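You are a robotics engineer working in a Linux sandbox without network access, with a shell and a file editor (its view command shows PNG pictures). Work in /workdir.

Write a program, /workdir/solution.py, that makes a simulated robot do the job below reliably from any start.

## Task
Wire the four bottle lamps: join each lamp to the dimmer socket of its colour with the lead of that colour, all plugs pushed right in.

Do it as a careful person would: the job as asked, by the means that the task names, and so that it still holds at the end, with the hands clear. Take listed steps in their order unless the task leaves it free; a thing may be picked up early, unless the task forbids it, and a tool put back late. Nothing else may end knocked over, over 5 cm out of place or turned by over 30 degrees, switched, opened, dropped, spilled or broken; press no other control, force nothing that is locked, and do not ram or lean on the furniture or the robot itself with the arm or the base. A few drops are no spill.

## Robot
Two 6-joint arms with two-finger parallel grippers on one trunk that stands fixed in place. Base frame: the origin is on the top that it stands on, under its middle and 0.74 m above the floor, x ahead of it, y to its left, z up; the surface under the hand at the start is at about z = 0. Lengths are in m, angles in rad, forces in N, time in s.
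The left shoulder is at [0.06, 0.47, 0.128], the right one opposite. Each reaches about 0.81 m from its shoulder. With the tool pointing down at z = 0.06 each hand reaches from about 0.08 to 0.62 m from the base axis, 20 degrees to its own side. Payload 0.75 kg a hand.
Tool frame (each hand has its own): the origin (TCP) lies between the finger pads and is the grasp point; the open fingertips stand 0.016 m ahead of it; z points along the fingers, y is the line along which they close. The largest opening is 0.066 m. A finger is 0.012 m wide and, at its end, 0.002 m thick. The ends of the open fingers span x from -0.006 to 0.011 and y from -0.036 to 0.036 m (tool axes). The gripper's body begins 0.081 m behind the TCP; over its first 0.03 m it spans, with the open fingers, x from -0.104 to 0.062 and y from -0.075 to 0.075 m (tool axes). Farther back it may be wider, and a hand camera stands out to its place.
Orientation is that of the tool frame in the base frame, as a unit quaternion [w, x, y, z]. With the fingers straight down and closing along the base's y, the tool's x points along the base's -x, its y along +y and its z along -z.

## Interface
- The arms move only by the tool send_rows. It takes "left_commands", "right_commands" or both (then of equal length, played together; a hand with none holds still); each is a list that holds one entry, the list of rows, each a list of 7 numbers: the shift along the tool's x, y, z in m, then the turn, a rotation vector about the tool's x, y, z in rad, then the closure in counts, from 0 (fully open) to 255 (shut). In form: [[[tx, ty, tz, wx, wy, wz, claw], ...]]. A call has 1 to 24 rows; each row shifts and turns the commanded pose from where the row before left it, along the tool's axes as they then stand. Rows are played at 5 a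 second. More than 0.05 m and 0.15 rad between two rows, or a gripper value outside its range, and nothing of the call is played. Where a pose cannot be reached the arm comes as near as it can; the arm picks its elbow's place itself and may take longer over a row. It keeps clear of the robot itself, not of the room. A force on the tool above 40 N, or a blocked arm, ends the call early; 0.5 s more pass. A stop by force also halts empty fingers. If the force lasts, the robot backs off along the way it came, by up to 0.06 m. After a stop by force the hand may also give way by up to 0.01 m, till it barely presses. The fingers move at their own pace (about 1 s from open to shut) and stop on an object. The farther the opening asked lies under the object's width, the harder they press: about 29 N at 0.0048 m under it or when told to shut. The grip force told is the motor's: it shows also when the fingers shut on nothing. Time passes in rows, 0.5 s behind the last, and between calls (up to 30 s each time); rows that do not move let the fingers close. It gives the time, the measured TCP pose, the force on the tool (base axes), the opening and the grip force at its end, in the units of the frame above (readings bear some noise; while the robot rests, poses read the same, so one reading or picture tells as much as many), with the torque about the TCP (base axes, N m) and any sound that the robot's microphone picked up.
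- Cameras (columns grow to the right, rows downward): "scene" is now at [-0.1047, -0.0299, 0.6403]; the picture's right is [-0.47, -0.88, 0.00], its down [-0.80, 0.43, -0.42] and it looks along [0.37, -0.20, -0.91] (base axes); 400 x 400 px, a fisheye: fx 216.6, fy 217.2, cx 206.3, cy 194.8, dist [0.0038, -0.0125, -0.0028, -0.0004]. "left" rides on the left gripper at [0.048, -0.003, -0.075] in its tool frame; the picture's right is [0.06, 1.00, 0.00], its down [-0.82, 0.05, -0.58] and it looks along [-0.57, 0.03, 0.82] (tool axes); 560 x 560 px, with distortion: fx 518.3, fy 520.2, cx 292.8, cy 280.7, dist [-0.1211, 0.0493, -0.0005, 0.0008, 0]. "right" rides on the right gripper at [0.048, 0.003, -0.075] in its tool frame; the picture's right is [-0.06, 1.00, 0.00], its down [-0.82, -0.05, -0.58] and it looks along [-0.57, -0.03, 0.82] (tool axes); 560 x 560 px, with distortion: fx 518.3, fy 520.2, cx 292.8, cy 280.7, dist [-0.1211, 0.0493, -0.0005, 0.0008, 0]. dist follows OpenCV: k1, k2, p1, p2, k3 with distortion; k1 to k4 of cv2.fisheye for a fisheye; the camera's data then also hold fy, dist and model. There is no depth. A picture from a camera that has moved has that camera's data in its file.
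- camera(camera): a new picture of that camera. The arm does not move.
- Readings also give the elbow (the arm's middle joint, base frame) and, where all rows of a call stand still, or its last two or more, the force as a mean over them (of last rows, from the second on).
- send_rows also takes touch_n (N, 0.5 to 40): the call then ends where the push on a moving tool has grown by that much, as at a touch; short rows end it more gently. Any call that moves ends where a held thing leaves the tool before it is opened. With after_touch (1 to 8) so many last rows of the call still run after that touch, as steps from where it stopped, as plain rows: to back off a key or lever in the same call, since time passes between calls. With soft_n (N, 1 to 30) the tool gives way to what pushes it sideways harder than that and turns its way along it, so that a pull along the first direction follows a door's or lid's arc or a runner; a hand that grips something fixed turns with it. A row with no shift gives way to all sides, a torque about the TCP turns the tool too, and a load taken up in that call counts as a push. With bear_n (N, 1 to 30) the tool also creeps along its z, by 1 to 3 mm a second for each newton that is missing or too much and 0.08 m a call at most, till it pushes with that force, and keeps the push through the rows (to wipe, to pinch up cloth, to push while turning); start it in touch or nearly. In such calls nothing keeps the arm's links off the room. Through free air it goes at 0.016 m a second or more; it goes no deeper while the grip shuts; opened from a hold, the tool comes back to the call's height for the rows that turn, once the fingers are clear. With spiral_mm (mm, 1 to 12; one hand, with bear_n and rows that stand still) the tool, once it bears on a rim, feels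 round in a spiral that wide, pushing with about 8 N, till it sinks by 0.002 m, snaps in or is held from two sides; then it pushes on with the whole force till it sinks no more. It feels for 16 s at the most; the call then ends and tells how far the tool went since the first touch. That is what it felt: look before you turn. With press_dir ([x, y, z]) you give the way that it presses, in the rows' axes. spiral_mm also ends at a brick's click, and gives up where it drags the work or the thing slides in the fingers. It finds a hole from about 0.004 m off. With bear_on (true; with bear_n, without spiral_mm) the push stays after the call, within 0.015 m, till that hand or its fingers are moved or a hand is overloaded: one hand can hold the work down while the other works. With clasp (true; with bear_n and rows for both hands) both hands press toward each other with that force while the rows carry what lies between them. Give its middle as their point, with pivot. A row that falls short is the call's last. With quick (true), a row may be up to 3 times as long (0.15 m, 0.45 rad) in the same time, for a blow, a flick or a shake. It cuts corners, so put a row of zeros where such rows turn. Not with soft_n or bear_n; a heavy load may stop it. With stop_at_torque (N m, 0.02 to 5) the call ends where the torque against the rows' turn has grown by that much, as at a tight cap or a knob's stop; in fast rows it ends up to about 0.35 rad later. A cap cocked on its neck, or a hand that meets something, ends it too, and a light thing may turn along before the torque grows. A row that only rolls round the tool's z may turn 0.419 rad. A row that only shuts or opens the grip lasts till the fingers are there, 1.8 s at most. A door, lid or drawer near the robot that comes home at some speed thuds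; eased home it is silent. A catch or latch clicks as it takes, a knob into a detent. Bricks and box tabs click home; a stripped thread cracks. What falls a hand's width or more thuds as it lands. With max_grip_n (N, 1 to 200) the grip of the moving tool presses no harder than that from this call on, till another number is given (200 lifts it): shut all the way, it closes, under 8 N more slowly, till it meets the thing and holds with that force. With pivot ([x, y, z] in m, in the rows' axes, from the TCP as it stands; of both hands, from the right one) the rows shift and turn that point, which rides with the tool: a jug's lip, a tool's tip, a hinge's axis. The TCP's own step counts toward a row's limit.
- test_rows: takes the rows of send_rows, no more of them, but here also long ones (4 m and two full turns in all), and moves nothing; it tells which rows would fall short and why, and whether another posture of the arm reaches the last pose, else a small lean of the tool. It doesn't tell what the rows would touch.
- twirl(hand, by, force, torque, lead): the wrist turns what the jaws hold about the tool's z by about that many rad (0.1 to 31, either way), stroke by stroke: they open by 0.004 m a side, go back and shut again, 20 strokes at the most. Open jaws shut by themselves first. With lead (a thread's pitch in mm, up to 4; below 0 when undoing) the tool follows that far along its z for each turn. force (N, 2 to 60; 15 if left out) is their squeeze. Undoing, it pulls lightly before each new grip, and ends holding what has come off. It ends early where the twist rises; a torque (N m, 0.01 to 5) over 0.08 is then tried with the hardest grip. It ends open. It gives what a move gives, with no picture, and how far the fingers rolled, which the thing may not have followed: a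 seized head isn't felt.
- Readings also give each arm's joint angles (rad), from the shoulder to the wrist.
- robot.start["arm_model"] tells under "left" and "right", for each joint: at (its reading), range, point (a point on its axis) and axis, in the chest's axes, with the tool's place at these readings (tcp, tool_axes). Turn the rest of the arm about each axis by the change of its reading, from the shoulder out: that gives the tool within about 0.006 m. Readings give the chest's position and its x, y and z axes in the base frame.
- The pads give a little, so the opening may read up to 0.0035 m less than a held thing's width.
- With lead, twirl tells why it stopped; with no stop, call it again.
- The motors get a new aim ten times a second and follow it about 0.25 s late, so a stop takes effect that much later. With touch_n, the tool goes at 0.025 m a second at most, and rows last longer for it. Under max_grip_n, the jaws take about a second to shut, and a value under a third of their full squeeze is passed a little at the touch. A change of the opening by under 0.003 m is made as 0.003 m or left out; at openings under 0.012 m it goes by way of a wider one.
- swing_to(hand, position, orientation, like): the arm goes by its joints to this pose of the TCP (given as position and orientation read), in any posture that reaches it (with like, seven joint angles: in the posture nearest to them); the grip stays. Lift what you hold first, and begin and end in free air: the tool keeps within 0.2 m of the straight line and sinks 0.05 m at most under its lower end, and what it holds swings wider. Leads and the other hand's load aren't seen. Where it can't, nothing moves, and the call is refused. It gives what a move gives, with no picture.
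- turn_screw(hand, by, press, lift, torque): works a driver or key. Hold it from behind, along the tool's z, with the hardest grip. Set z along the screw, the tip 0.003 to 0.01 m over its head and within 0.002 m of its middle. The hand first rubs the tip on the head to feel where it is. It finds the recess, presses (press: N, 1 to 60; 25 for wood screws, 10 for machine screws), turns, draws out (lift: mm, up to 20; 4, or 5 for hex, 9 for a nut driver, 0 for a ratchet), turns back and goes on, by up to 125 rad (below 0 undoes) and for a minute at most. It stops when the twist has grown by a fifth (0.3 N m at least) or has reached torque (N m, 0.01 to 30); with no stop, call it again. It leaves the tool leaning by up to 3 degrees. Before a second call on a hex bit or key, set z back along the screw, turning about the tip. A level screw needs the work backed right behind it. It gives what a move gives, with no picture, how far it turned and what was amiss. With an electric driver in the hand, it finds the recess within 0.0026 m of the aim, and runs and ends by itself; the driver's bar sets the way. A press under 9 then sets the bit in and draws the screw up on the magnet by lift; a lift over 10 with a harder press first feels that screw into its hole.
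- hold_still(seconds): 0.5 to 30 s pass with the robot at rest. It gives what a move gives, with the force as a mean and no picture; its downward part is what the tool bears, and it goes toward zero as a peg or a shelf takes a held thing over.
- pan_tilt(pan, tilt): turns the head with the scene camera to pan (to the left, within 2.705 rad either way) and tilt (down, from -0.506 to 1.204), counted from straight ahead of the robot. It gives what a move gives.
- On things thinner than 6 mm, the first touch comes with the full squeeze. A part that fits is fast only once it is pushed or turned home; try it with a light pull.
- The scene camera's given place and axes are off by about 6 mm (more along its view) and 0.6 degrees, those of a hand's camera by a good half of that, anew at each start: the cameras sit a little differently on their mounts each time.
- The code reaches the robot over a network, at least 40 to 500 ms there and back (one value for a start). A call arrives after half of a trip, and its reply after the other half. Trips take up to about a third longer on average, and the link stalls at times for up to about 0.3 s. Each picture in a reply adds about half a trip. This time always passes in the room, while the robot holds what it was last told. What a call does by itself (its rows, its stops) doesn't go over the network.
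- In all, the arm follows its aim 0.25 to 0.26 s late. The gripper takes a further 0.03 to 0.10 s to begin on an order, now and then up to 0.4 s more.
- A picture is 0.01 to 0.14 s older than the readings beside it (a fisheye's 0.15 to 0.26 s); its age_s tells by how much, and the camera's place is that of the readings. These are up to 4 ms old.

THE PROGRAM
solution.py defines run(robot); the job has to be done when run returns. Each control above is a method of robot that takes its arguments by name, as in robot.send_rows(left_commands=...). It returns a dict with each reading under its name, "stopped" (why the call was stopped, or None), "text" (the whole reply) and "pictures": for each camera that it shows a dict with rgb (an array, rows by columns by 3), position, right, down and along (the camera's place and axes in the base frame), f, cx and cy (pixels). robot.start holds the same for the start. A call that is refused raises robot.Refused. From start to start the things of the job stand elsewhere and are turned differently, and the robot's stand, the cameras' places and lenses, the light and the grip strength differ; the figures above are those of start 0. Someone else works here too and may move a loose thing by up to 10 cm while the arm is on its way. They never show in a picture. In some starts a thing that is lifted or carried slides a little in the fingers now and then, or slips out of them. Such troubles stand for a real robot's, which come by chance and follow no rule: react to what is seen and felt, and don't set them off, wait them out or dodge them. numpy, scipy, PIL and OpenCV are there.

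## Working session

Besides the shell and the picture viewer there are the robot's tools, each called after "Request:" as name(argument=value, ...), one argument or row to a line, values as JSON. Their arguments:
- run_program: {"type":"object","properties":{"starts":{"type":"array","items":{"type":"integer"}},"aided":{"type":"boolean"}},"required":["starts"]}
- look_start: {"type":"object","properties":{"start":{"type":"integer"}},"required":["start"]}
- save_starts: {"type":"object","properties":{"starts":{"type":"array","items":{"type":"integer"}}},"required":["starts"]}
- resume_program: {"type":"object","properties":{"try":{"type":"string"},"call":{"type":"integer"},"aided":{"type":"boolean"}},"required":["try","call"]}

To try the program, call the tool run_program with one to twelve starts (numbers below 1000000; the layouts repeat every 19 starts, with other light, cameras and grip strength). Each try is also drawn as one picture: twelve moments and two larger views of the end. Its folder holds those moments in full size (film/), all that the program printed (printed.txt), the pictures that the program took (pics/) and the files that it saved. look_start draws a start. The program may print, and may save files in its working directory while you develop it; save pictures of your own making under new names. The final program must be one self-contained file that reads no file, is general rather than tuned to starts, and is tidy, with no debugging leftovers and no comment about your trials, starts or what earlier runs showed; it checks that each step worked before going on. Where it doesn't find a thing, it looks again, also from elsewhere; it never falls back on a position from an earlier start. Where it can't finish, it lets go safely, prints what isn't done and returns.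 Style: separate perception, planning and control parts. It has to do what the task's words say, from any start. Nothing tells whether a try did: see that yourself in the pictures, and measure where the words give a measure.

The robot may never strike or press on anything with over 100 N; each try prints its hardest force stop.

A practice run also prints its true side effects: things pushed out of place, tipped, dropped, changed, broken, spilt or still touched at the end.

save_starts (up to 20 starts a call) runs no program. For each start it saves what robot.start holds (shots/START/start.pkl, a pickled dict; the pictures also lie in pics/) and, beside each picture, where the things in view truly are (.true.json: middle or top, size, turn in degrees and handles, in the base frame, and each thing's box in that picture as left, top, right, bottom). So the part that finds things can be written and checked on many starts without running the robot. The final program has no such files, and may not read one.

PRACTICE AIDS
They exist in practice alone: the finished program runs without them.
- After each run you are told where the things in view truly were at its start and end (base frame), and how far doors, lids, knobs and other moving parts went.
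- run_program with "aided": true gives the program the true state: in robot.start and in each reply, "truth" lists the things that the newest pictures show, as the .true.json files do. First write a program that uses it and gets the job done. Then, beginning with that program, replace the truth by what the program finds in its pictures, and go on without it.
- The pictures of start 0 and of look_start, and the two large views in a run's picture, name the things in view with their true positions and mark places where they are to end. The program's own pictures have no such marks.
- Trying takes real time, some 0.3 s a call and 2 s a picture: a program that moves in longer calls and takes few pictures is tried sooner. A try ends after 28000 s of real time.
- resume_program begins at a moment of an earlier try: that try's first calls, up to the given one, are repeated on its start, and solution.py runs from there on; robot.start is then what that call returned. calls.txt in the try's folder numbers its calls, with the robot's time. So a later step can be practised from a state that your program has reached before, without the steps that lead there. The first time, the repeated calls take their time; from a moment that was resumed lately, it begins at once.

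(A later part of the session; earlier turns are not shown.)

```bash
cd /workdir && cat src/b_perception.py
```

```text
# --------------------------------------------------------------------------
# Perception
# --------------------------------------------------------------------------

def told_pose(picture):
    axes = np.array([picture["right"], picture["down"], picture["along"]]).T
    return pose(Rotation.from_matrix(axes).as_matrix(), picture["position"])


class Lens:
    """Maps points in a camera's axes to pixels and back."""

    def __init__(self, picture):
        self.focal = np.array([picture["f"], picture["fy"]])
        self.centre = np.array([picture["cx"], picture["cy"]])
        self.matrix = np.array([[self.focal[0], 0, self.centre[0]],
                                [0, self.focal[1], self.centre[1]], [0, 0, 1.0]])
        self.dist = np.array(picture["dist"], float)
        self.fisheye = picture["model"] == "fisheye"

    def pixels(self, points):
        """For the hand camera; points far outside the view stay outside."""
        flat = np.clip(points[..., :2] / np.maximum(points[..., 2:], 1e-3), -3, 3)
        x, y = flat[..., 0], flat[..., 1]
        k1, k2, p1, p2, k3 = self.dist
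        r2 = x * x + y * y
        gain = 1 + r2 * (k1 + r2 * (k2 + r2 * k3))
        bent = np.stack([x * gain + 2 * p1 * x * y + p2 * (r2 + 2 * x * x),
                         y * gain + 2 * p2 * x * y + p1 * (r2 + 2 * y * y)], -1)
        return bent * self.focal + self.centre

    def rays(self, pixels):
        undistort = cv2.fisheye.undistortPoints if self.fisheye else cv2.undistortPoints
        flat = undistort(np.array(pixels, float).reshape(-1, 1, 2), self.matrix, self.dist)[:, 0]
        return unit(np.c_[flat, np.ones(len(flat))])


class View:
    """A picture, sorted by colour, with the pose that it was taken from."""

    def __init__(self, picture, camera, joints=None):
        self.lens, self.camera, self.joints = Lens(picture), camera, joints
        self.image = picture["rgb"].astype(np.float32) / 255
        self.size = np.array(self.image.shape[1::-1])
        smooth = cv2.GaussianBlur(self.image, (0, 0), 0.8)
        hue, sat, self.value = cv2.split(cv2.cvtColor(smooth, cv2.COLOR_RGB2HSV))
        self.hue, self.sat = hue, sat
        lit = self.value > 0.2
        self.masks = {
            "pink": lit & (((hue > 330) | (hue < 4)) & (sat > 0.3)
                           | (hue > 295) & (hue <= 330) & (sat > 0.17)),
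            "yellow": lit & (hue < 68) & ((hue > 41) & (sat > 0.36) | (hue > 36) & (sat > 0.6)),
            "green": lit & (hue > 85) & (hue < 175) & (sat > 0.2),
            "blue": lit & (hue > 180) & (hue < 228) & (sat > 0.26)}

    def pixels(self, points):
        return self.lens.pixels(within(self.camera, points))

    def holds(self, pixels, margin=4):
        return ((pixels > margin) & (pixels < self.size - 1 - margin)).all(-1)

    def on_plane(self, pixels, point, normal=UP):
        """Where the rays of these pixels meet a plane."""
        rays = self.lens.rays(pixels) @ self.camera[:3, :3].T
        eye = self.camera[:3, 3]
        return eye + rays * (((point - eye) @ normal) / (rays @ normal))[:, None]


def sample(image, pixels):
    """The image's values at an array of pixels."""
    pixels = np.asarray(pixels, np.float32)
    grid = pixels if pixels.ndim == 3 else pixels.reshape(-1, 1, 2)
    out = cv2.remap(image.astype(np.float32), grid, None, cv2.INTER_LINEAR)
    return out.reshape(pixels.shape[:-1] + image.shape[2:])


def find_edges(view, mask, pixels, normals, reach):
    """How far along each outward normal the mask's colour ends (NaN where it
    does not)."""
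    step = 0.25
    run = np.arange(-reach - 4, reach + 4 + step / 2, step)
    lines = pixels[:, None] + run[None, :, None] * normals[:, None]
    inside, colours = sample(mask, lines) > 0.5, sample(view.image, lines)
    found = np.full(len(pixels), np.nan)
    for i, colour in enumerate(colours):
        ends = np.flatnonzero(inside[i, 14:-15] & ~inside[i, 15:-14]) + 14
        if not len(ends):
            continue
        k = ends[np.argmin(np.abs(run[ends]))]
        if not view.holds(lines[i, k]):
            continue
        for _ in range(2):
            beyond = colour[k + 9:k + 14].mean(0)
            contrast = colour[k - 13:k - 8].mean(0) - beyond
            share = (colour[k - 9:k + 10] - beyond) @ contrast / (contrast @ contrast + 1e-6)
            found[i] = run[k - 9] + step * (np.clip(share, 0, 1).sum() - 0.5)
            k = int(np.clip(round((found[i] - run[0]) / step), 14, len(run) - 15))
    return found


def find_lamps(picture):
    """Rough places of the lamps in the scene camera, by their labels."""
    view, lamps = View(picture, told_pose(picture)), {}
    for colour, mask in view.masks.items():
        solid = ndimage.binary_fill_holes(mask & (view.sat > 0.3))
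        solid &= ndimage.binary_closing(mask, np.ones((3, 3)))
        depth = ndimage.gaussian_filter(ndimage.distance_transform_edt(solid), 1.5)
        peaks = np.argwhere((depth == ndimage.maximum_filter(depth, 15)) & (depth > 2))
        if len(peaks):
            places = view.on_plane(peaks[:, ::-1], LABEL_HEIGHT * UP)
            lamps[colour] = list(zip(depth[tuple(peaks.T)], places))
    if len(lamps) < 3:
        return None
    middle = np.median([max(found, key=lambda f: f[0])[1] for found in lamps.values()], 0)
    best = [max(found, key=lambda f: f[0] - 8 * np.linalg.norm(f[1] - middle))[1]
            for found in lamps.values()]
    return np.array(best)


def find_sockets(view):
    """The pixel of each empty socket's hole, under (colour, 'lamp' or 'dimmer')."""
    found = {}
    for colour, mask in view.masks.items():
        filled = ndimage.binary_fill_holes(mask)
        discs, holes = ndimage.label(filled)[0], ndimage.label(filled & ~mask)[0]
        for number, box in enumerate(ndimage.find_objects(holes), 1):
            box = tuple(slice(max(s.start - 3, 0), s.stop + 3) for s in box)
            hole = holes[box] == number
            if not 4 <= hole.sum() <= 4000:
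                continue
            hole = ndimage.binary_dilation(hole)
            value = view.value[box]
            bright = np.median(value[ndimage.binary_dilation(hole, iterations=2) & ~hole])
            dark = value[hole].min()
            if dark > 0.55 * bright:
                continue
            weight = np.clip(((bright - value) / (bright - dark) - 0.35) / 0.3, 0, 1) * hole
            pixel = np.array(ndimage.center_of_mass(weight))[::-1] + [box[1].start, box[0].start]
            disc = discs == discs[box][hole].max()
            size = np.sqrt(disc.sum() / np.pi)
            middle = np.array(ndimage.center_of_mass(disc))[::-1]
            if np.linalg.norm(middle - pixel) > 0.2 * size or not 6 < disc.sum() / weight.sum() < 45:
                continue
            away = ndimage.distance_transform_edt(~disc)
            around = (away > 2) & (away < 3 + 0.1 * size) & (view.value > 0.25)
            if around.any():
                found[colour, "dimmer" if np.median(view.sat[around]) < 0.3 else "lamp"] = pixel
    return found


def find_fingers(views):
    """The open fingers, which stay dark in pictures from several places: their
    mask and the pixels of their tips' corners, or None."""
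    value = np.percentile([view.value for view in views], 75, axis=0)
    height, width = value.shape
    limit = 0.62 * np.median(value[:height // 5])
    dark = ndimage.label(ndimage.binary_opening(value < limit, np.ones((3, 3))))[0]
    left, right = dark[int(0.75 * height), 10], dark[int(0.6 * height), width - 5]
    if not left or not right or left == right:
        return None
    corners = []
    for finger, way in ((left, [0.8, -0.6]), (right, [-0.8, -0.6])):
        pixels = np.argwhere(dark == finger)[:, ::-1]
        corners.append(pixels[np.argsort(pixels @ way)[-4:]].mean(0))
    return ndimage.binary_dilation(np.isin(dark, [left, right]), iterations=5), np.array(corners)


class Row:
    """The lamps and the dimmer, which stand side by side.  Its frame lies on
    the table under the sockets, with x into them."""

    BOTTLE_BACK = 0.035     # from a lamp's socket to its axis
    HALF_BASE = 0.036

    def __init__(self, lamp_sockets, shoulder):
        middle = lamp_sockets.mean(0) * [1, 1, 0]
        along = np.linalg.svd((lamp_sockets - middle)[:, :2])[2][0]
        inward = np.array([along[1], -along[0], 0.0])
        self.inward = inward * np.sign(inward @ (middle - shoulder))
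        self.yaw = yaw_of(self.inward)
        self.frame = level(middle, self.yaw)
        self.bottles = within(self.frame, lamp_sockets)[:, :2] + [self.BOTTLE_BACK, 0]
        self.ends = (self.bottles[:, 1].min() - self.HALF_BASE,
                     self.bottles[:, 1].max() + self.HALF_BASE)

    def seated(self, socket_place):
        """The frame of a plug that is right in."""
        return level(socket_place - PLUG_HALF * self.inward, self.yaw)


def plug_outline(view, frame, flanks):
    """Points on the outline of a plug's body, in its own axes (x toward the
    pin), and the outline's outward normals in the picture."""
    count = 48
    angles = np.tile(np.linspace(0, 2 * np.pi, count, endpoint=False), 2)
    rims = np.c_[np.repeat([-PLUG_HALF, PLUG_HALF], count),
                 PLUG_RADIUS * np.cos(angles), PLUG_RADIUS * np.sin(angles)]
    pixels = view.pixels(apply(frame, rims))
    hull = ConvexHull(pixels, qhull_options="QJ").vertices
    points, normals = [], []
    for a, b in zip(hull, np.roll(hull, -1)):
        side = pixels[b] - pixels[a]
        if (a < count) != (b < count):
            parts = np.linspace(0.12, 0.88, 10) if flanks else []
        else:
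            parts = [0.5] if np.linalg.norm(side) > 0.3 else []
        for part in parts:
            points.append(rims[a] + part * (rims[b] - rims[a]))
            normals.append(unit(np.array([side[1], -side[0]])))
    return np.reshape(points, (-1, 3)), np.reshape(normals, (-1, 2))


def fit_plug(views, colour, guess, spread, reach, flanks=True):
    """Fit a plug's frame to its outlines, which are sought within reach.
    spread tells how far it may lie from the guess: shift along its x, y, z
    and turn about its y, z.  Gives the frame and the least share of an
    outline that was seen where it should be."""
    def posed(x):
        return guess @ motion(np.r_[x[:3], 0.0, x[3:]])

    def misses(x):
        return [((view.pixels(apply(posed(x), points)) - edges) * normals).sum(1) / 0.7
                for view, points, normals, edges, _ in outlines]

    x = np.zeros(5)
    for part in (1.0, 0.3, 0.0):
        outlines = []
        for view in views:
            points, normals = plug_outline(view, posed(x), flanks)
            if len(points) < 10:
                return guess, 0.0
            pixels = view.pixels(apply(posed(x), points))
            scale = view.lens.focal[0] / np.linalg.norm(guess[:3, 3] - view.camera[:3, 3])
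            offsets = find_edges(view, view.masks[colour], pixels, normals, round(2 + part * reach * scale))
            seen = np.isfinite(offsets)
            if seen.sum() < 8:
                return guess, 0.0
            edges = pixels + offsets[:, None] * normals
            outlines.append((view, points[seen], normals[seen], edges[seen], len(points)))
        x = fit(lambda x: (np.concatenate(misses(x)), x / spread), x, rounds=4)
    return posed(x), min((np.abs(miss) < 2).sum() / outline[-1] for miss, outline in zip(misses(x), outlines))


@dataclass
class Plug:
    colour: str
    frame: np.ndarray       # middle of the body, x toward the pin
    quality: float
    view: View

    @property
    def place(self):
        return self.frame[:3, 3]


def plug_scores(view, colour, places, yaws):
    """How much like a plug the picture looks at each place and heading: a
    thick body with nothing of its colour beside or ahead, and a thin cord behind."""
    axes = np.c_[np.cos(yaws), np.sin(yaws), np.zeros(len(yaws))][None]
    rays = unit(places - view.camera[:3, 3])[:, None]
    across = np.cross(axes, rays)
    sine = np.linalg.norm(across, axis=-1, keepdims=True)
    across = across / sine
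    end = PLUG_HALF + PLUG_RADIUS * np.sqrt(1 - np.minimum(sine, 1) ** 2) / sine
    others = np.any([mask for name, mask in view.masks.items() if name != colour], 0)
    shade = np.maximum(view.masks[colour], 0.4 * others)

    def share(image, spots):
        points = np.stack([places[:, None] + along * axes + side * across for along, side in spots], 2)
        return sample(image, view.pixels(points).reshape(len(places), -1, 2)).reshape(points.shape[:3]).mean(2)

    body = share(shade, [(a, s) for a in (-0.011, -0.004, 0.004, 0.011) for s in (-0.0045, 0.0045)])
    cord = share(shade, [(-end - a, 0) for a in (0.002, 0.005, 0.008, 0.011)])
    own = view.masks[colour]
    beside = share(own, [(a, s) for a in (-0.008, 0.0, 0.008) for s in (-0.008, 0.008)])
    neck = share(own, [(-end - a, s) for a in (0.003, 0.008) for s in (-0.0052, 0.0052)])
    ahead = share(own, [(end + a, s) for a in (0.003, 0.007) for s in (-0.002, 0.002)])
    return body + 0.5 * (cord - 1) - 0.6 * beside - 0.4 * neck - 0.4 * ahead


def find_plugs(view, colour, row):
    """The plugs of one colour that lie on the table in front of the row."""
    depth = ndimage.distance_transform_edt(view.masks[colour])
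    pixels = np.argwhere(depth > 3)[:, ::-1]
    if not len(pixels):
        return []
    places = view.on_plane(pixels, PLUG_RADIUS * UP)
    distance = within(view.camera, places)[:, 2]
    radius = depth[depth > 3] * distance / view.lens.focal[0]
    in_front = (view.camera[2, 3] > 0.2 * distance) & (within(row.frame, places)[:, 0] < 0)
    places = places[in_front & (radius > 0.6 * PLUG_RADIUS) & (radius < 1.7 * PLUG_RADIUS)]
    if not len(places):
        return []
    places = places[np.unique(np.round(places[:, :2] / 0.0015), axis=0, return_index=True)[1]]
    yaws = np.radians(np.arange(0, 360, 10))
    scores = plug_scores(view, colour, places, yaws)
    spread = np.array([0.005, 0.005, 1e-4, 0.002, 0.2])
    plugs = []
    while scores.max() > 0.6 and len(plugs) < 4:
        i, j = np.unravel_index(scores.argmax(), scores.shape)
        frame, quality = fit_plug([view], colour, level(places[i], yaws[j]), spread, 0.003)
        if quality > 0.4 and all(np.linalg.norm(frame[:3, 3] - other.place) > 0.009 for other in plugs):
            plugs.append(Plug(colour, frame, quality, view))
        scores[np.linalg.norm(places - places[i], axis=1) < 0.01] = 0
    return plugs


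def refind_plug(plug, view):
    """The plug as a second, closer picture shows it, also if it rests on
    something; None if it is not there any more."""
    spread = np.array([0.004, 0.003, 0.003, 0.1, 0.1])
    fits = [fit_plug([plug.view, view], plug.colour, shifted(plug.frame, lift), spread, 0.003)
            for lift in (0 * UP, 0.005 * UP)]
    frame, quality = max(fits, key=lambda found: found[1])
    return Plug(plug.colour, frame, quality, view) if quality > 0.45 else None


def find_held_plug(view, colour, expected):
    """The frame of the plug between the fingers, which may have slid or
    turned there, or None."""
    spread = np.array([0.003, 0.001, 0.002, 0.1, 0.04])
    best, best_quality = None, 0.55
    for slide, drop, pitch in product((0, -0.005, 0.005), (0, -0.003, 0.003), (0, -0.25, 0.25)):
        guess = expected @ level((slide, 0, drop), 0, pitch)
        frame, quality = fit_plug([view], colour, guess, spread, 0.0025, flanks=False)
        if quality > best_quality:
            best, best_quality = frame, quality
        if quality > 0.72:
            break
    return best


def standing_out(views, colour, seated):
    """By how much the plug in a socket stands farther out than it should, or
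    None if no picture shows it."""
    spread = np.array([0.005, 0.001, 0.001, 0.03, 0.03])
    fits = [fit_plug([view], colour, seated @ pose(place=(-out, 0, 0)), spread, 0.003)
            for view in views if view.holds(view.pixels(seated[:3, 3]), 40) for out in (0, 0.005)]
    frame, quality = max(fits, key=lambda found: found[1], default=(None, 0))
    return -within(seated, frame[:3, 3])[0] if quality > 0.4 else None


def disc(radius):
    return cv2.getStructuringElement(cv2.MORPH_ELLIPSE, (2 * radius + 1,) * 2)


class Table:
    """A map of what lies in front of the row: the leads by colour, and
    anything else that is not bare table."""

    CELL = 0.002

    def __init__(self, views, row, fingers):
        self.row = row
        x = np.arange(-0.34, 0.002, self.CELL)
        y = np.arange(row.ends[0] - 0.28, row.ends[1] + 0.28, self.CELL)
        self.corner = np.array([x[0], y[0]])
        self.places = apply(row.frame, np.stack(np.meshgrid(x, y, [0.003], indexing="ij"), -1)[:, :, 0])
        shape = self.places.shape[:2]
        steepest, picture = np.zeros(shape), np.zeros(shape + (3,))
        self.leads = {colour: np.zeros(shape, bool) for colour in COLOURS}
        for view in views:
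            pixels = view.pixels(self.places)
            steep = unit(view.camera[:3, 3] - self.places)[..., 2]
            better = view.holds(pixels) & (sample(fingers, pixels) < 0.5) & (steep > steepest)
            steepest[better] = steep[better]
            picture[better] = sample(cv2.blur(view.image, (3, 3)), pixels)[better]
            for colour, lead in self.leads.items():
                lead[better] = sample(view.masks[colour], pixels)[better] > 0.4
        self.seen = steepest > 0
        tint = picture / (picture.sum(2, keepdims=True) + 1e-3)
        odd = self.seen & (np.linalg.norm(tint - np.median(tint[self.seen], 0), axis=2) > 0.075)
        self.clutter = cv2.morphologyEx(odd.astype(np.uint8), cv2.MORPH_OPEN, disc(9),
                                        borderType=cv2.BORDER_CONSTANT, borderValue=0) > 0
        near_clutter = cv2.dilate(self.clutter.astype(np.uint8), disc(3)) > 0
        for lead in self.leads.values():
            lead &= ~near_clutter

    def cells(self, points):
        """Index of the cells under these points."""
        index = np.round((within(self.row.frame, points)[..., :2] - self.corner) / self.CELL).astype(int)
        return tuple(np.moveaxis(np.clip(index, 0, np.array(self.seen.shape) - 1), -1, 0))

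    def distances(self, mask):
        return ndimage.distance_transform_edt(~mask) * self.CELL if mask.any() else np.ones(mask.shape)

    def others(self, colour):
        return np.any([lead for name, lead in self.leads.items() if name != colour], 0)

    def along_cord(self, colour, start):
        """For each cell of a lead, how far it is along the cord from the place
        start (inf for other cells).  Short hidden stretches are bridged."""
        own = self.leads[colour]
        out = np.full(own.shape, np.inf)
        if not own.any():
            return out
        gap = self.distances(own)
        nodes = (gap < 0.005) | (gap < 0.02) & (self.others(colour) | ~self.seen)
        nodes |= cv2.dilate(nodes.astype(np.uint8), disc(1)) > 0
        number = np.pad(np.where(nodes, np.cumsum(nodes).reshape(own.shape) - 1, -1), 1, constant_values=-1)
        cost = np.where(own, 1.0, 1.5)[nodes] * self.CELL
        rows, columns = np.nonzero(nodes)
        links = []
        for dr, dc in ((0, 1), (1, 0), (1, 1), (1, -1)):
            other = number[rows + 1 + dr, columns + 1 + dc]
            here = np.flatnonzero(other >= 0)
            links.append((np.hypot(dr, dc) * (cost[here] + cost[other[here]]) / 2, here, other[here]))
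        length, first, second = map(np.concatenate, zip(*links))
        graph = sparse.csr_matrix((length, (first, second)), shape=(len(cost),) * 2)
        source = np.argmin(np.linalg.norm(self.places[nodes] - start, axis=1) + ~own[nodes])
        out[nodes] = dijkstra(graph, directed=False, indices=source)
        return np.where(own, out, np.inf)

    def far_end(self, colour, start):
        """The place of the lead that is farthest along the cord from start."""
        run = self.along_cord(colour, start)
        return self.places[np.unravel_index(np.where(np.isfinite(run), run, -1).argmax(), run.shape)]

    def some_cord(self, colour):
        """A place on the longest piece of a lead, or None."""
        pieces = ndimage.label(self.leads[colour], np.ones((3, 3)))[0]
        sizes = np.bincount(pieces.ravel())[1:]
        return self.places[pieces == sizes.argmax() + 1][0] if sizes.max(initial=0) > 25 else None

    def cord_at(self, colour, place, yaw):
        """The frame of the cord near a place, x along it and nearest to the
        heading; None unless a single cord runs there."""
        places = self.places[self.leads[colour]]
        for _ in range(2):
            near = places[np.linalg.norm((places - place)[:, :2], axis=1) < 0.012]
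            if len(near) < 10:
                return None
            place = near.mean(0)
        spread, axes = np.linalg.svd(near - place, full_matrices=False)[1:]
        if spread[1] > 0.42 * spread[0]:
            return None
        return level(place, yaw_of(axes[0] * (1 if axes[0] @ heading(yaw) > 0 else -1)))


def loose_plugs(views, row, colour, table, seated):
    """The plugs of a lead that lie on the table; seated are the frames of those that are in."""
    def is_seated(plug):
        eye = plug.view.camera[:3, 3]
        return any(np.linalg.norm(np.cross(frame[:3, 3] - eye, unit(plug.place - eye))) < 0.016
                   for frame in seated)

    def merit(plug):
        return plug.quality + 0.3 * unit(plug.view.camera[:3, 3] - plug.place)[2]

    plugs = []
    for plug in sorted((p for view in views for p in find_plugs(view, colour, row)), key=merit, reverse=True):
        offsets = [np.abs(within(other.frame, plug.place)[:2]) for other in plugs]
        if (all(along > 0.025 or across > 0.01 for along, across in offsets)
                and not is_seated(plug) and not table.clutter[table.cells(plug.place)]):
            plugs.append(plug)
    return plugs[:2 - len(seated)]


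class Calibration:
    """Fits the arm's errors and the sockets' places to all that its camera saw."""

    def __init__(self, body, lens):
        self.body, self.lens = body, lens
        self.sightings = []     # (joint angles, landmark, pixel)
        self.places = {}        # landmark -> place
        self.fingertips = None

    def note(self, view, landmark, pixel, height):
        """A landmark at a known height was seen at this pixel."""
        self.sightings.append((view.joints, landmark, pixel))
        if landmark not in self.places:
            self.places[landmark] = view.on_plane(pixel, height * UP)[0]

    def note_sockets(self, view):
        for socket, pixel in find_sockets(view).items():
            self.note(view, socket, pixel, SOCKET_HEIGHT)

    def note_plugs(self, view, row):
        for colour in COLOURS:
            for plug in find_plugs(view, colour, row):
                if plug.quality < 0.7:
                    continue
                known = [mark for mark, place in self.places.items()
                         if mark[0] == colour and np.linalg.norm(place - plug.place) < 0.02]
                mark = known[0] if known else (colour, len(self.places))
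                self.note(view, mark, view.pixels(plug.place), PLUG_RADIUS)

    def update(self):
        """Refit; gives the usual miss in pixels."""
        marks = list(self.places)
        joints, seen, pixels = zip(*self.sightings)
        joints, pixels = np.array(joints), np.array(pixels)
        which = [marks.index(mark) for mark in seen]
        heights = np.array([self.places[mark][2] for mark in marks])
        tips = TIP_CORNER * [[1, -1, 1], [1, 1, 1]]

        def unpack(x):
            return self.body.with_errors(x[:18]), np.c_[x[18:].reshape(-1, 2), heights]

        def residuals(x):
            body, places = unpack(x)
            cameras = body.camera(joints)
            local = np.einsum("na,nab->nb", places[which] - cameras[:, :3, 3], cameras[:, :3, :3])
            prior = x[:18] / Body.SPREAD
            if self.fingertips is not None:
                prior = np.r_[prior, (self.lens.pixels(within(body.mount, tips)) - self.fingertips).ravel() / 2]
            return (self.lens.pixels(local) - pixels).ravel() / 1.5, prior

        x = fit(residuals, np.r_[self.body.errors, np.ravel([self.places[m][:2] for m in marks])], 20)
        self.body, places = unpack(x)
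        self.places = dict(zip(marks, places))
        return float(1.5 * np.median(np.abs(residuals(x)[0])))

    def sockets(self):
        """The sockets that were seen more than once."""
        seen = [mark for _, mark, _ in self.sightings]
        return {mark: place for mark, place in self.places.items()
                if mark[1] in ("lamp", "dimmer") and seen.count(mark) > 1}
```

```bash
cd /workdir && cat src/dev.py src/spy.py build.py replay.py maps.py last.py; cat runs/009_start0/trace.txt | cut -c1-220 | head -120
```

```text
import pickle as _pickle, time as _time
np.set_printoptions(precision=2, suppress=True, linewidth=200)
LOG = []
def note(tag, **kw):
    LOG.append(dict(tag=tag, **kw))
class Spy:
    def __init__(s, robot):
        s._r = robot; s.start = robot.start; s.Refused = robot.Refused; s.calls = []
    def __getattr__(s, name):
        f = getattr(s._r, name)
        def g(**kw):
            r = f(**kw)
            c = dict(r)
            if c.get('pictures'):
                c['pictures'] = {k: {a: (cv2.imencode('.png', b)[1] if a == 'rgb' else b) for a, b in p.items()} for k, p in c['pictures'].items()}
            s.calls.append((name, kw, c)); note('call', n=len(s.calls), name=name)
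            return r
        return g
def spied(fn):
    def run(robot):
        spy = Spy(robot)
        try:
            fn(spy)
        finally:
            _pickle.dump(dict(start=robot.start, calls=spy.calls, log=LOG), open('log.pkl', 'wb'))
    return run
import traceback as _tb
_out = []
def say(*a):
    _out.append(' '.join(str(x) for x in a))
def _wrap(owner, name, after=None, before=None):
    get = (lambda: owner[name]) if isinstance(owner, dict) else (lambda: getattr(owner, name))
    f = get()
    def g(*a, **k):
        if before: before(*a, **k)
        r = f(*a, **k)
        if after: after(r, *a, **k)
        return r
    if isinstance(owner, dict): owner[name] = g
    else: setattr(owner, name, g)
_spy = [None]
def _n(): return '[%d]' % len(_spy[0].calls)
def _mm(v): return np.round(np.array(v) * 1000, 1)
def _cal(r, job):
    e = job.arm.body.errors
    say(_n(), 'cal', np.degrees(e[:6]), _mm(e[6:9]), np.degrees(e[9:12]))
    say('  sockets', ' '.join('%s%s %.1f,%.1f' % (k[0][0], k[1][0], *(within(job.row.frame, p)[:2] * 1000)) for k, p in job.sockets.items()))
_wrap(Job, 'calibrate', _cal)
_wrap(Calibration, 'update', lambda r, c: note('cal', errors=c.body.errors, places=dict(c.places), sightings=list(c.sightings), tips=c.fingertips, miss=r))
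def _step(r, pl):
    say(_n(), 'ends', ' '.join('%s%s(%.0f,%.0f,%s)' % (e.colour[0], e.socket[1][0], *(e.place[:2] * 1000), '%.0f' % np.degrees(yaw_of(e.plug.frame[:3, 0])) if e.plug else '?') for e in pl.ends))
    t = pl.table; im = np.where(t.seen[..., None], 70, 0).astype(np.uint8).repeat(3, 2); im[t.clutter] = 200
    for c, rgb in zip(COLOURS, ((255, 110, 170), (240, 210, 40), (60, 200, 100), (70, 150, 255))): im[t.leads[c]] = rgb
    im = cv2.resize(im, None, fx=2, fy=2, interpolation=cv2.INTER_NEAREST)
    px = lambda p: tuple(int(2 * v + 1) for v in t.cells(np.array(p))[::-1])
    for e in pl.ends:
        cv2.circle(im, px(e.place), 9, (255, 255, 255) if e.plug else (255, 0, 0), 1)
    if r:
        g = r.grip
        say('  STEP', g.end.colour, g.end.socket[1], 'MOVE' if r.way else 'plug', 'run %.2f open %.0f tilt %.0f flip %d' % (g.run, g.opening * 1000, np.degrees(g.tilt), g.flip), _mm(g.frame[:2, 3]), *(['->', _mm(r.way[-1][:2, 3])] if r.way else []))
        cv2.line(im, px(apply(g.frame, (0, 0.014, 0))), px(apply(g.frame, (0, -0.014, 0))), (255, 0, 0), 2)
        if r.way:
            for a, b in zip([g.tool] + r.way, r.way): cv2.line(im, px(a[:3, 3]), px(b[:3, 3]), (255, 255, 255), 1)
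    else: say('  NO STEP')
    note('map', im=cv2.imencode('.png', im[::-1, ::-1])[1], n=len(_spy[0].calls))
_wrap(Planner, 'next_step', _step)
def _refind(r, plug, view):
    say('  ' + _n(), 'refind', *([_mm(within(plug.frame, r.place)), 'dip %.0f q %.2f' % (-np.degrees(np.arcsin(r.frame[2, 0])), r.quality)] if r else [None]))
_wrap(globals(), 'refind_plug', _refind)
def _held(r, view, colour, expected):
    if r is None: say('  ' + _n(), 'held None'); return
    d = np.linalg.inv(expected) @ r
    say('  ' + _n(), 'held', _mm(d[:3, 3]), np.degrees(Rotation.from_matrix(d[:3, :3]).as_rotvec())[1:].round(1))
    note('inhand', frame=r, camera=view.camera, colour=colour)
_wrap(globals(), 'find_held_plug', _held)
_wrap(Job, 'take', lambda r, job, g: say('  ' + _n(), 'took w %.1f miss' % (job.arm.width * 1000), _mm(job.arm.miss(g.tool, PAD))))
_push = []
_wrap(Arm, 'push', lambda r, arm, goal, d, f: _push.append((f, round(float(arm.force @ d)))))
def _home0(job, socket, held):
    _push.clear(); _push.append(_mm(within(socket, apply(job.arm.tool @ held, PIN_TIP))))
_wrap(Job, 'push_home', lambda r, job, socket, held: say('  ' + _n(), 'push', 'OK' if r else 'FAIL', _push[0], '->', _mm(within(socket, apply(job.arm.tool @ held, PIN_TIP))), _push[-1], job.arm.force), _home0)
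_print = print
def print(*a):
    say(_n(), *a); _print(*a)
_run = run
def run(robot):
    spy = _spy[0] = Spy(robot); t0 = _time.process_time()
    try:
        _run(spy)
    except Exception:
        say(_tb.format_exc()); raise
    finally:
        say('cpu %.0f s; sounds' % (_time.process_time() - t0), [(i + 1, l[7:]) for i, c in enumerate(spy.calls) for l in c[2].get('text', '').splitlines() if l.startswith('heard') and l != 'heard: snap'])
        if type(robot).__name__ != 'Fake':
            open('trace.txt', 'w').write('\n'.join(_out) + '\n')
            _pickle.dump(dict(start=robot.start, calls=spy.calls, log=LOG), open('log.pkl', 'wb'))
import glob,sys,os
parts=sorted(glob.glob('/workdir/src/[a-e]_*.py'))
txt=''.join(open(p).read() for p in parts)
open('/workdir/core.py','w').write(txt)
if len(sys.argv)>1:
    extra=''.join('\n'+open('/workdir/src/'+a+'.py').read() for a in sys.argv[1:] if a!='final')
    open('/workdir/solution.py','w').write(txt+extra)
import pickle,cv2,numpy as np,sys,glob
class End(BaseException): pass
def load(run):
    return pickle.load(open(f'/workdir/runs/{run}/log.pkl','rb'))
def reply(c):
    c=dict(c)
    if c.get('pictures'): c['pictures']={k:{a:(cv2.imdecode(b,cv2.IMREAD_COLOR) if a=='rgb' else b) for a,b in p.items()} for k,p in c['pictures'].items()}
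    return c
class Fake:
    class Refused(Exception): pass
    def __init__(s,run,stop=None):
        s.D=load(run); s.start=s.D['start']; s.i=0; s.stop=stop
    def __getattr__(s,name):
        def g(**kw):
            if s.i>=len(s.D['calls']) or s.i==s.stop: raise End()
            n,k,c=s.D['calls'][s.i]; s.i+=1
            if n!=name: print('diverged at',s.i,n,name); raise End()
            return reply(c)
        return g
import replay,sys,cv2,numpy as np
ims=[]
for run in sys.argv[1:]:
    sel=None
    if ':' in run: run,sel=run.split(':'); sel=eval('slice(%s)'%sel.replace('_',','))
    L=[l for l in replay.load(run)['log'] if l['tag']=='map']
    for l in (L[sel] if sel else L):
        im=cv2.imdecode(l['im'],1)[:,90:-60].copy(); cv2.putText(im,'%s [%d]'%(run,l['n']),(5,335),0,0.6,(255,255,255),1); ims.append(cv2.resize(im,(640,240),interpolation=cv2.INTER_AREA))
cols=3 if len(ims)>4 else 2
while len(ims)%cols: ims.append(ims[0]*0)
cv2.imwrite('/workdir/view/m.png',np.vstack([np.hstack(ims[i:i+cols]) for i in range(0,len(ims),cols)])[...,::-1])
import sys,glob,re
from mont import mont
run=sys.argv[1]; a=int(sys.argv[2]); b=int(sys.argv[3]) if len(sys.argv)>3 else 10**6
fs=[f for f in sorted(glob.glob(f'/workdir/runs/{run}/pics/*.png'),key=lambda f:int(f.split('/')[-1].split('_')[0])) if a<=int(f.split('/')[-1].split('_')[0])<=b]
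n=len(fs); cols=2 if n<=4 else 3 if n<=9 else 4 if n<=16 else 5
mont(fs[:25],'/workdir/view/m.png',cols,int(sys.argv[4]) if len(sys.argv)>4 else (560 if cols<=3 else 420 if cols==4 else 340))
[29] cal [-0.   -0.32  0.42  0.4  -0.8  -4.03] [-4.2  0.3 -3.5] [-0.04 -0.09 -0.11]
  sockets gl 0.0,-225.2 bd -0.0,-54.2 bl -0.0,-135.1 pd 0.0,18.0 yd -0.2,53.9 gd 0.0,-18.0 pl 0.0,225.2 yl -0.0,135.0
[47] ends pd(300,-34,15) pl(275,59,16) yd(323,-270,15) yl(324,-147,20) gl(369,-426,3) gd(363,-330,4) bl(279,-227,-13) bd(302,-130,-10)
  STEP blue lamp plug run 0.00 open 26 tilt 40 flip 0 [ 278.9 -227. ]
  [51] refind [-0.   0.  -0.1] dip -0 q 0.82
  [54] took w 10.3 miss [-0.5  0.5 -0.7]
  [60] held [ 1.   0.1 -0.3] [-0.5 -0.5]
  [71] push OK [-1.6  0.7 -0.8] -> [15.6  0.8 -0.8] (21, -17) [-16.7  -2.6  -8.6]
[93] ends pd(300,-33,16) pl(275,59,16) yd(324,-270,10) yl(326,-150,27) gl(369,-427,3) gd(363,-330,4) bd(307,-128,36)
  STEP pink dimmer plug run 0.00 open 26 tilt 40 flip 0 [300.1 -33.1]
  [97] refind [ 0.1 -0.6  0.1] dip 1 q 0.63
  [100] took w 10.3 miss [ 0.3  0.5 -0.4]
  [106] held [ 1.7  0.1 -0.7] [-1.2  0.1]
  [115] push OK [-0.9  0.4  0.5] -> [11.7  0.7  0. ] (15, -20) [-20.3 -11.6   2.5]
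[137] ends pl(277,48,71) yd(324,-270,11) yl(325,-150,27) gl(369,-427,3) gd(363,-330,4) bd(307,-129,36)
  STEP pink lamp plug run 0.00 open 26 tilt 40 flip 0 [276.8  47.9]
  [141] refind [-0.4  0.7  1.3] dip 2 q 0.75
  [144] took w 10.8 miss [-1.9  1.5  0.5]
  [150] held [ 2.3  0.  -1.4] [-2.3  0.3]
  [159] push OK [-2.5 -0.2  0.5] -> [10.6  0.8  0. ] (15, -15) [-14.9 -10.5   1.2]
[181] ends yd(324,-270,11) yl(325,-149,27) gl(369,-427,3) gd(363,-330,3) bd(307,-128,38)
  STEP blue dimmer MOVE run 0.04 open 11 tilt 10 flip 0 [ 277.7 -152.7] -> [ 280.3 -220.9]
  [189] took w 2.2 miss [-0.4  1.3  0.6]
[212] ends yd(323,-270,14) yl(320,-200,28) gl(369,-426,3) gd(363,-330,3) bd(321,-216,4)
  STEP blue dimmer MOVE run 0.12 open 18 tilt 10 flip 0 [ 219.1 -249.1] -> [ 220.4 -241.1]
  [219] took w 2.9 miss [-0.6  1.2 -0. ]
[242] ends yd(326,-272,25) yl(335,-219,13) gl(369,-426,3) gd(363,-330,4) bd(328,-234,-7)
  STEP blue dimmer MOVE run 0.13 open 18 tilt 10 flip 0 [ 215.1 -247.2] -> [ 201.1 -330.6]
  [249] took w 2.9 miss [-0.4  0.4  0.4]
[272] ends yd(159,-325,?) yl(329,-298,23) gl(369,-426,3) gd(361,-330,5) bd(311,-288,1)
  STEP green lamp MOVE run 0.00 open 26 tilt -10 flip 1 [ 369.2 -425.5] -> [ 337.6 -419. ]
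  [276] refind [-1.9  0.3  2.6] dip 0 q 0.50
  [279] took w 10.6 miss [0.6 0.5 0.5]
[304] ends yd(159,-323,?) yl(328,-298,23) gl(345,-422,10) gd(362,-332,10) bd(311,-287,1)
  STEP green lamp MOVE run 0.00 open 26 tilt 25 flip 0 [ 345.4 -421.8] -> [ 338.3 -419.3]
  [308] refind [-1.1  0.5  1.9] dip 2 q 0.84
  [311] took w 10.6 miss [ 0.8 -0.2  0.2]
[334] ends yd(159,-325,?) yl(328,-298,24) gl(344,-421,11) gd(362,-331,10) bd(311,-287,1)
  STEP green lamp MOVE run 0.00 open 26 tilt 25 flip 0 [ 344.1 -421.3] -> [ 338.3 -419.3]
  [338] refind [-0.9  0.4  1.6] dip 2 q 0.84
  [342] took w 10.6 miss [ 0.2 -0.2  0.5]
[365] ends yd(159,-325,?) yl(329,-297,24) gl(347,-423,9) gd(363,-332,10) bd(311,-287,1)
  STEP green lamp MOVE run 0.00 open 26 tilt 25 flip 0 [ 346.9 -422.9] -> [ 338.3 -419.3]
  [369] refind [ 1.6  1.2 -1.9] dip -3 q 0.79
  [373] took w 10.6 miss [-1.6  1.5 -0.5]
[396] ends yd(159,-325,?) yl(329,-297,23) gl(342,-421,11) gd(363,-332,10) bd(311,-287,1)
  STEP green lamp MOVE run 0.00 open 26 tilt 25 flip 0 [ 341.5 -420.9] -> [ 338.3 -419.3]
  [400] refind [-0.7  0.4  1. ] dip 2 q 0.84
  [404] took w 10.6 miss [-0.6 -1.2 -0.2]
[427] ends yd(329,-298,23) yl(322,-271,26) gl(344,-422,10) gd(362,-331,11) bd(311,-287,1)
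  STEP green lamp MOVE run 0.00 open 26 tilt 25 flip 0 [ 343.6 -421.6] -> [ 338.3 -419.3]
  [431] refind [-1.2  0.6  1.7] dip 3 q 0.84
  [434] took w 10.6 miss [1.5 1.1 0. ]
[457] ends yd(159,-323,?) yl(329,-298,23) gl(346,-424,9) gd(362,-331,11) bd(311,-287,1)
  STEP green lamp MOVE run 0.00 open 26 tilt 25 flip 0 [ 346.3 -423.5] -> [ 338.3 -419.3]
  [461] refind [-0.9  0.3  1.4] dip 2 q 0.84
  [465] took w 10.6 miss [-0.1  0.4 -0.7]
[488] ends yd(159,-325,?) yl(329,-298,23) gl(344,-423,9) gd(362,-331,11) bd(311,-287,1)
  STEP green lamp MOVE run 0.00 open 26 tilt 25 flip 0 [ 344.4 -423.3] -> [ 338.3 -419.3]
  [492] refind None
[492] setback: the green lead is not where it was
[513] ends yd(159,-325,?) yl(329,-298,23) gl(345,-423,9) gd(362,-331,11) bd(311,-287,1)
  STEP green dimmer MOVE run 0.05 open 11 tilt 10 flip 0 [ 317.3 -340.7] -> [ 270.3 -220.9]
  [521] took w 2.4 miss [-0.5  0.8  0.3]
[544] ends yd(328,-298,29) yl(323,-266,24) gl(356,-419,-34) gd(321,-218,12) bd(311,-285,-1)
  STEP green lamp plug run 0.00 open 26 tilt 40 flip 0 [ 355.7 -419. ]
  [548] refind [-0.8 -0.6  0.6] dip 1 q 0.84
  [551] took w 10.8 miss [-1.7 -0.5 -0.2]
  [557] held [ 1.4  0.1 -1.1] [-1.2 -0.1]
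  [564] push OK [-1.9 -0.1 -0.6] -> [10.8  0.9  0.2] (8, -15) [-15.   -0.3  -0.7]
[586] ends yd(179,-357,?) yl(329,-300,44) gd(327,-224,49) bd(316,-285,13)
  STEP green dimmer MOVE run 0.00 open 26 tilt 10 flip 0 [ 326.6 -224. ] -> [ 320.3 -220.7]
  [590] refind [-0.5  0.9  2.8] dip 5 q 0.82
  [593] took w 10.6 miss [-0.2  0.4  1.4]
[616] ends yd(179,-357,?) yl(329,-300,43) gd(322,-221,45) bd(316,-285,14)
  STEP green dimmer MOVE run 0.00 open 26 tilt 10 flip 0 [ 322.5 -220.9] -> [ 320.3 -220.7]
  [620] refind [0.1 0.4 1.6] dip 3 q 0.79
  [623] took w 10.6 miss [-1.   1.6  0.6]
[646] ends yd(179,-357,?) yl(329,-300,44) gd(323,-222,42) bd(317,-285,14)
  STEP green dimmer MOVE run 0.00 open 26 tilt 10 flip 0 [ 322.8 -222.3] -> [ 320.3 -220.7]
  [650] refind [-0.9  0.9  2.9] dip 7 q 0.82
  [654] took w 10.6 miss [-0.5 -0.3 -0.2]
[677] ends yd(241,-381,?) yl(263,-307,?) gd(323,-222,45) bd(317,-285,13)
  STEP green dimmer MOVE run 0.00 open 26 tilt 10 flip 0 [ 322.9 -221.5] -> [ 320.3 -220.7]
  [681] refind [-0.5  0.9  2.9] dip 6 q 0.81
  [685] took w 10.6 miss [-0.8  0.5  0.8]
[708] ends yd(179,-359,?) yl(329,-300,44) gd(323,-222,43) bd(316,-285,14)
  STEP green dimmer MOVE run 0.00 open 26 tilt 10 flip 0 [ 323.2 -222.2] -> [ 320.3 -220.7]
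  [712] refind [-0.1  0.8  2.6] dip 5 q 0.65
  [715] took w 10.6 miss [1.  0.4 1.1]
[738] ends yd(179,-359,?) yl(329,-300,44) gd(322,-221,43) bd(317,-285,14)
  STEP green dimmer MOVE run 0.00 open 26 tilt 10 flip 0 [ 322.2 -221.1] -> [ 320.3 -220.7]
  [742] refind [-0.2  0.6  2.2] dip 5 q 0.81
  [745] took w 10.6 miss [-0.8  1.1  0.5]
[768] ends yd(179,-359,?) yl(329,-300,44) gd(323,-222,40) bd(317,-285,15)
  STEP green dimmer MOVE run 0.00 open 26 tilt 10 flip 0 [ 322.7 -222.4] -> [ 320.3 -220.7]
  [772] refind [-0.2  0.5  2. ] dip 4 q 0.82
  [776] took w 10.6 miss [0.6 1.2 0.9]
[799] ends yd(179,-359,?) yl(329,-300,44) gd(323,-221,42) bd(316,-285,14)
  STEP green dimmer MOVE run 0.00 open 26 tilt 10 flip 0 [ 322.9 -220.9] -> [ 320.3 -220.7]
  [803] refind [-0.4  0.6  2.3] dip 5 q 0.81
  [806] took w 10.6 miss [0.6 1.5 1.5]
[829] ends yd(179,-359,?) yl(329,-300,44) gd(324,-221,42) bd(317,-285,14)
  STEP green dimmer MOVE run 0.00 open 26 tilt 10 flip 0 [ 323.7 -221. ] -> [ 320.3 -220.7]
  [833] refind [-0.6  0.7  2.5] dip 5 q 0.84
  [836] took w 10.6 miss [-0.4 -0.6  0.5]
[859] ends yd(179,-359,?) yl(329,-300,44) gd(322,-221,41) bd(317,-285,14)
  STEP green dimmer MOVE run 0.00 open 26 tilt 10 flip 0 [ 322.3 -220.5] -> [ 320.3 -220.7]
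  [863] refind [-0.7  0.8  2.5] dip 6 q 0.81
  [866] took w 10.6 miss [-0.8 -0.7  0.2]
[889] ends yd(179,-359,?) yl(329,-300,44) gd(322,-221,41) bd(316,-285,14)
  STEP green dimmer MOVE run 0.00 open 26 tilt 10 flip 0 [ 322.2 -221.2] -> [ 320.3 -220.7]
  [893] refind [-0.3  0.7  2.4] dip 5 q 0.82
  [896] took w 10.8 miss [0.8 0.2 1.1]
[919] ends yd(179,-359,?) yl(329,-300,44) gd(322,-222,41) bd(316,-285,15)
  STEP green dimmer MOVE run 0.00 open 26 tilt 10 flip 0 [ 322.  -221.6] -> [ 320.3 -220.7]
  [923] refind [-0.1  0.6  2. ] dip 5 q 0.81
  [926] took w 10.8 miss [-0.5 -0.3  1.8]
[949] ends yd(179,-359,?) yl(329,-301,44) gd(322,-222,39) bd(317,-285,15)
  STEP green dimmer MOVE run 0.00 open 26 tilt 10 flip 0 [ 322.4 -222.3] -> [ 320.3 -220.7]
```

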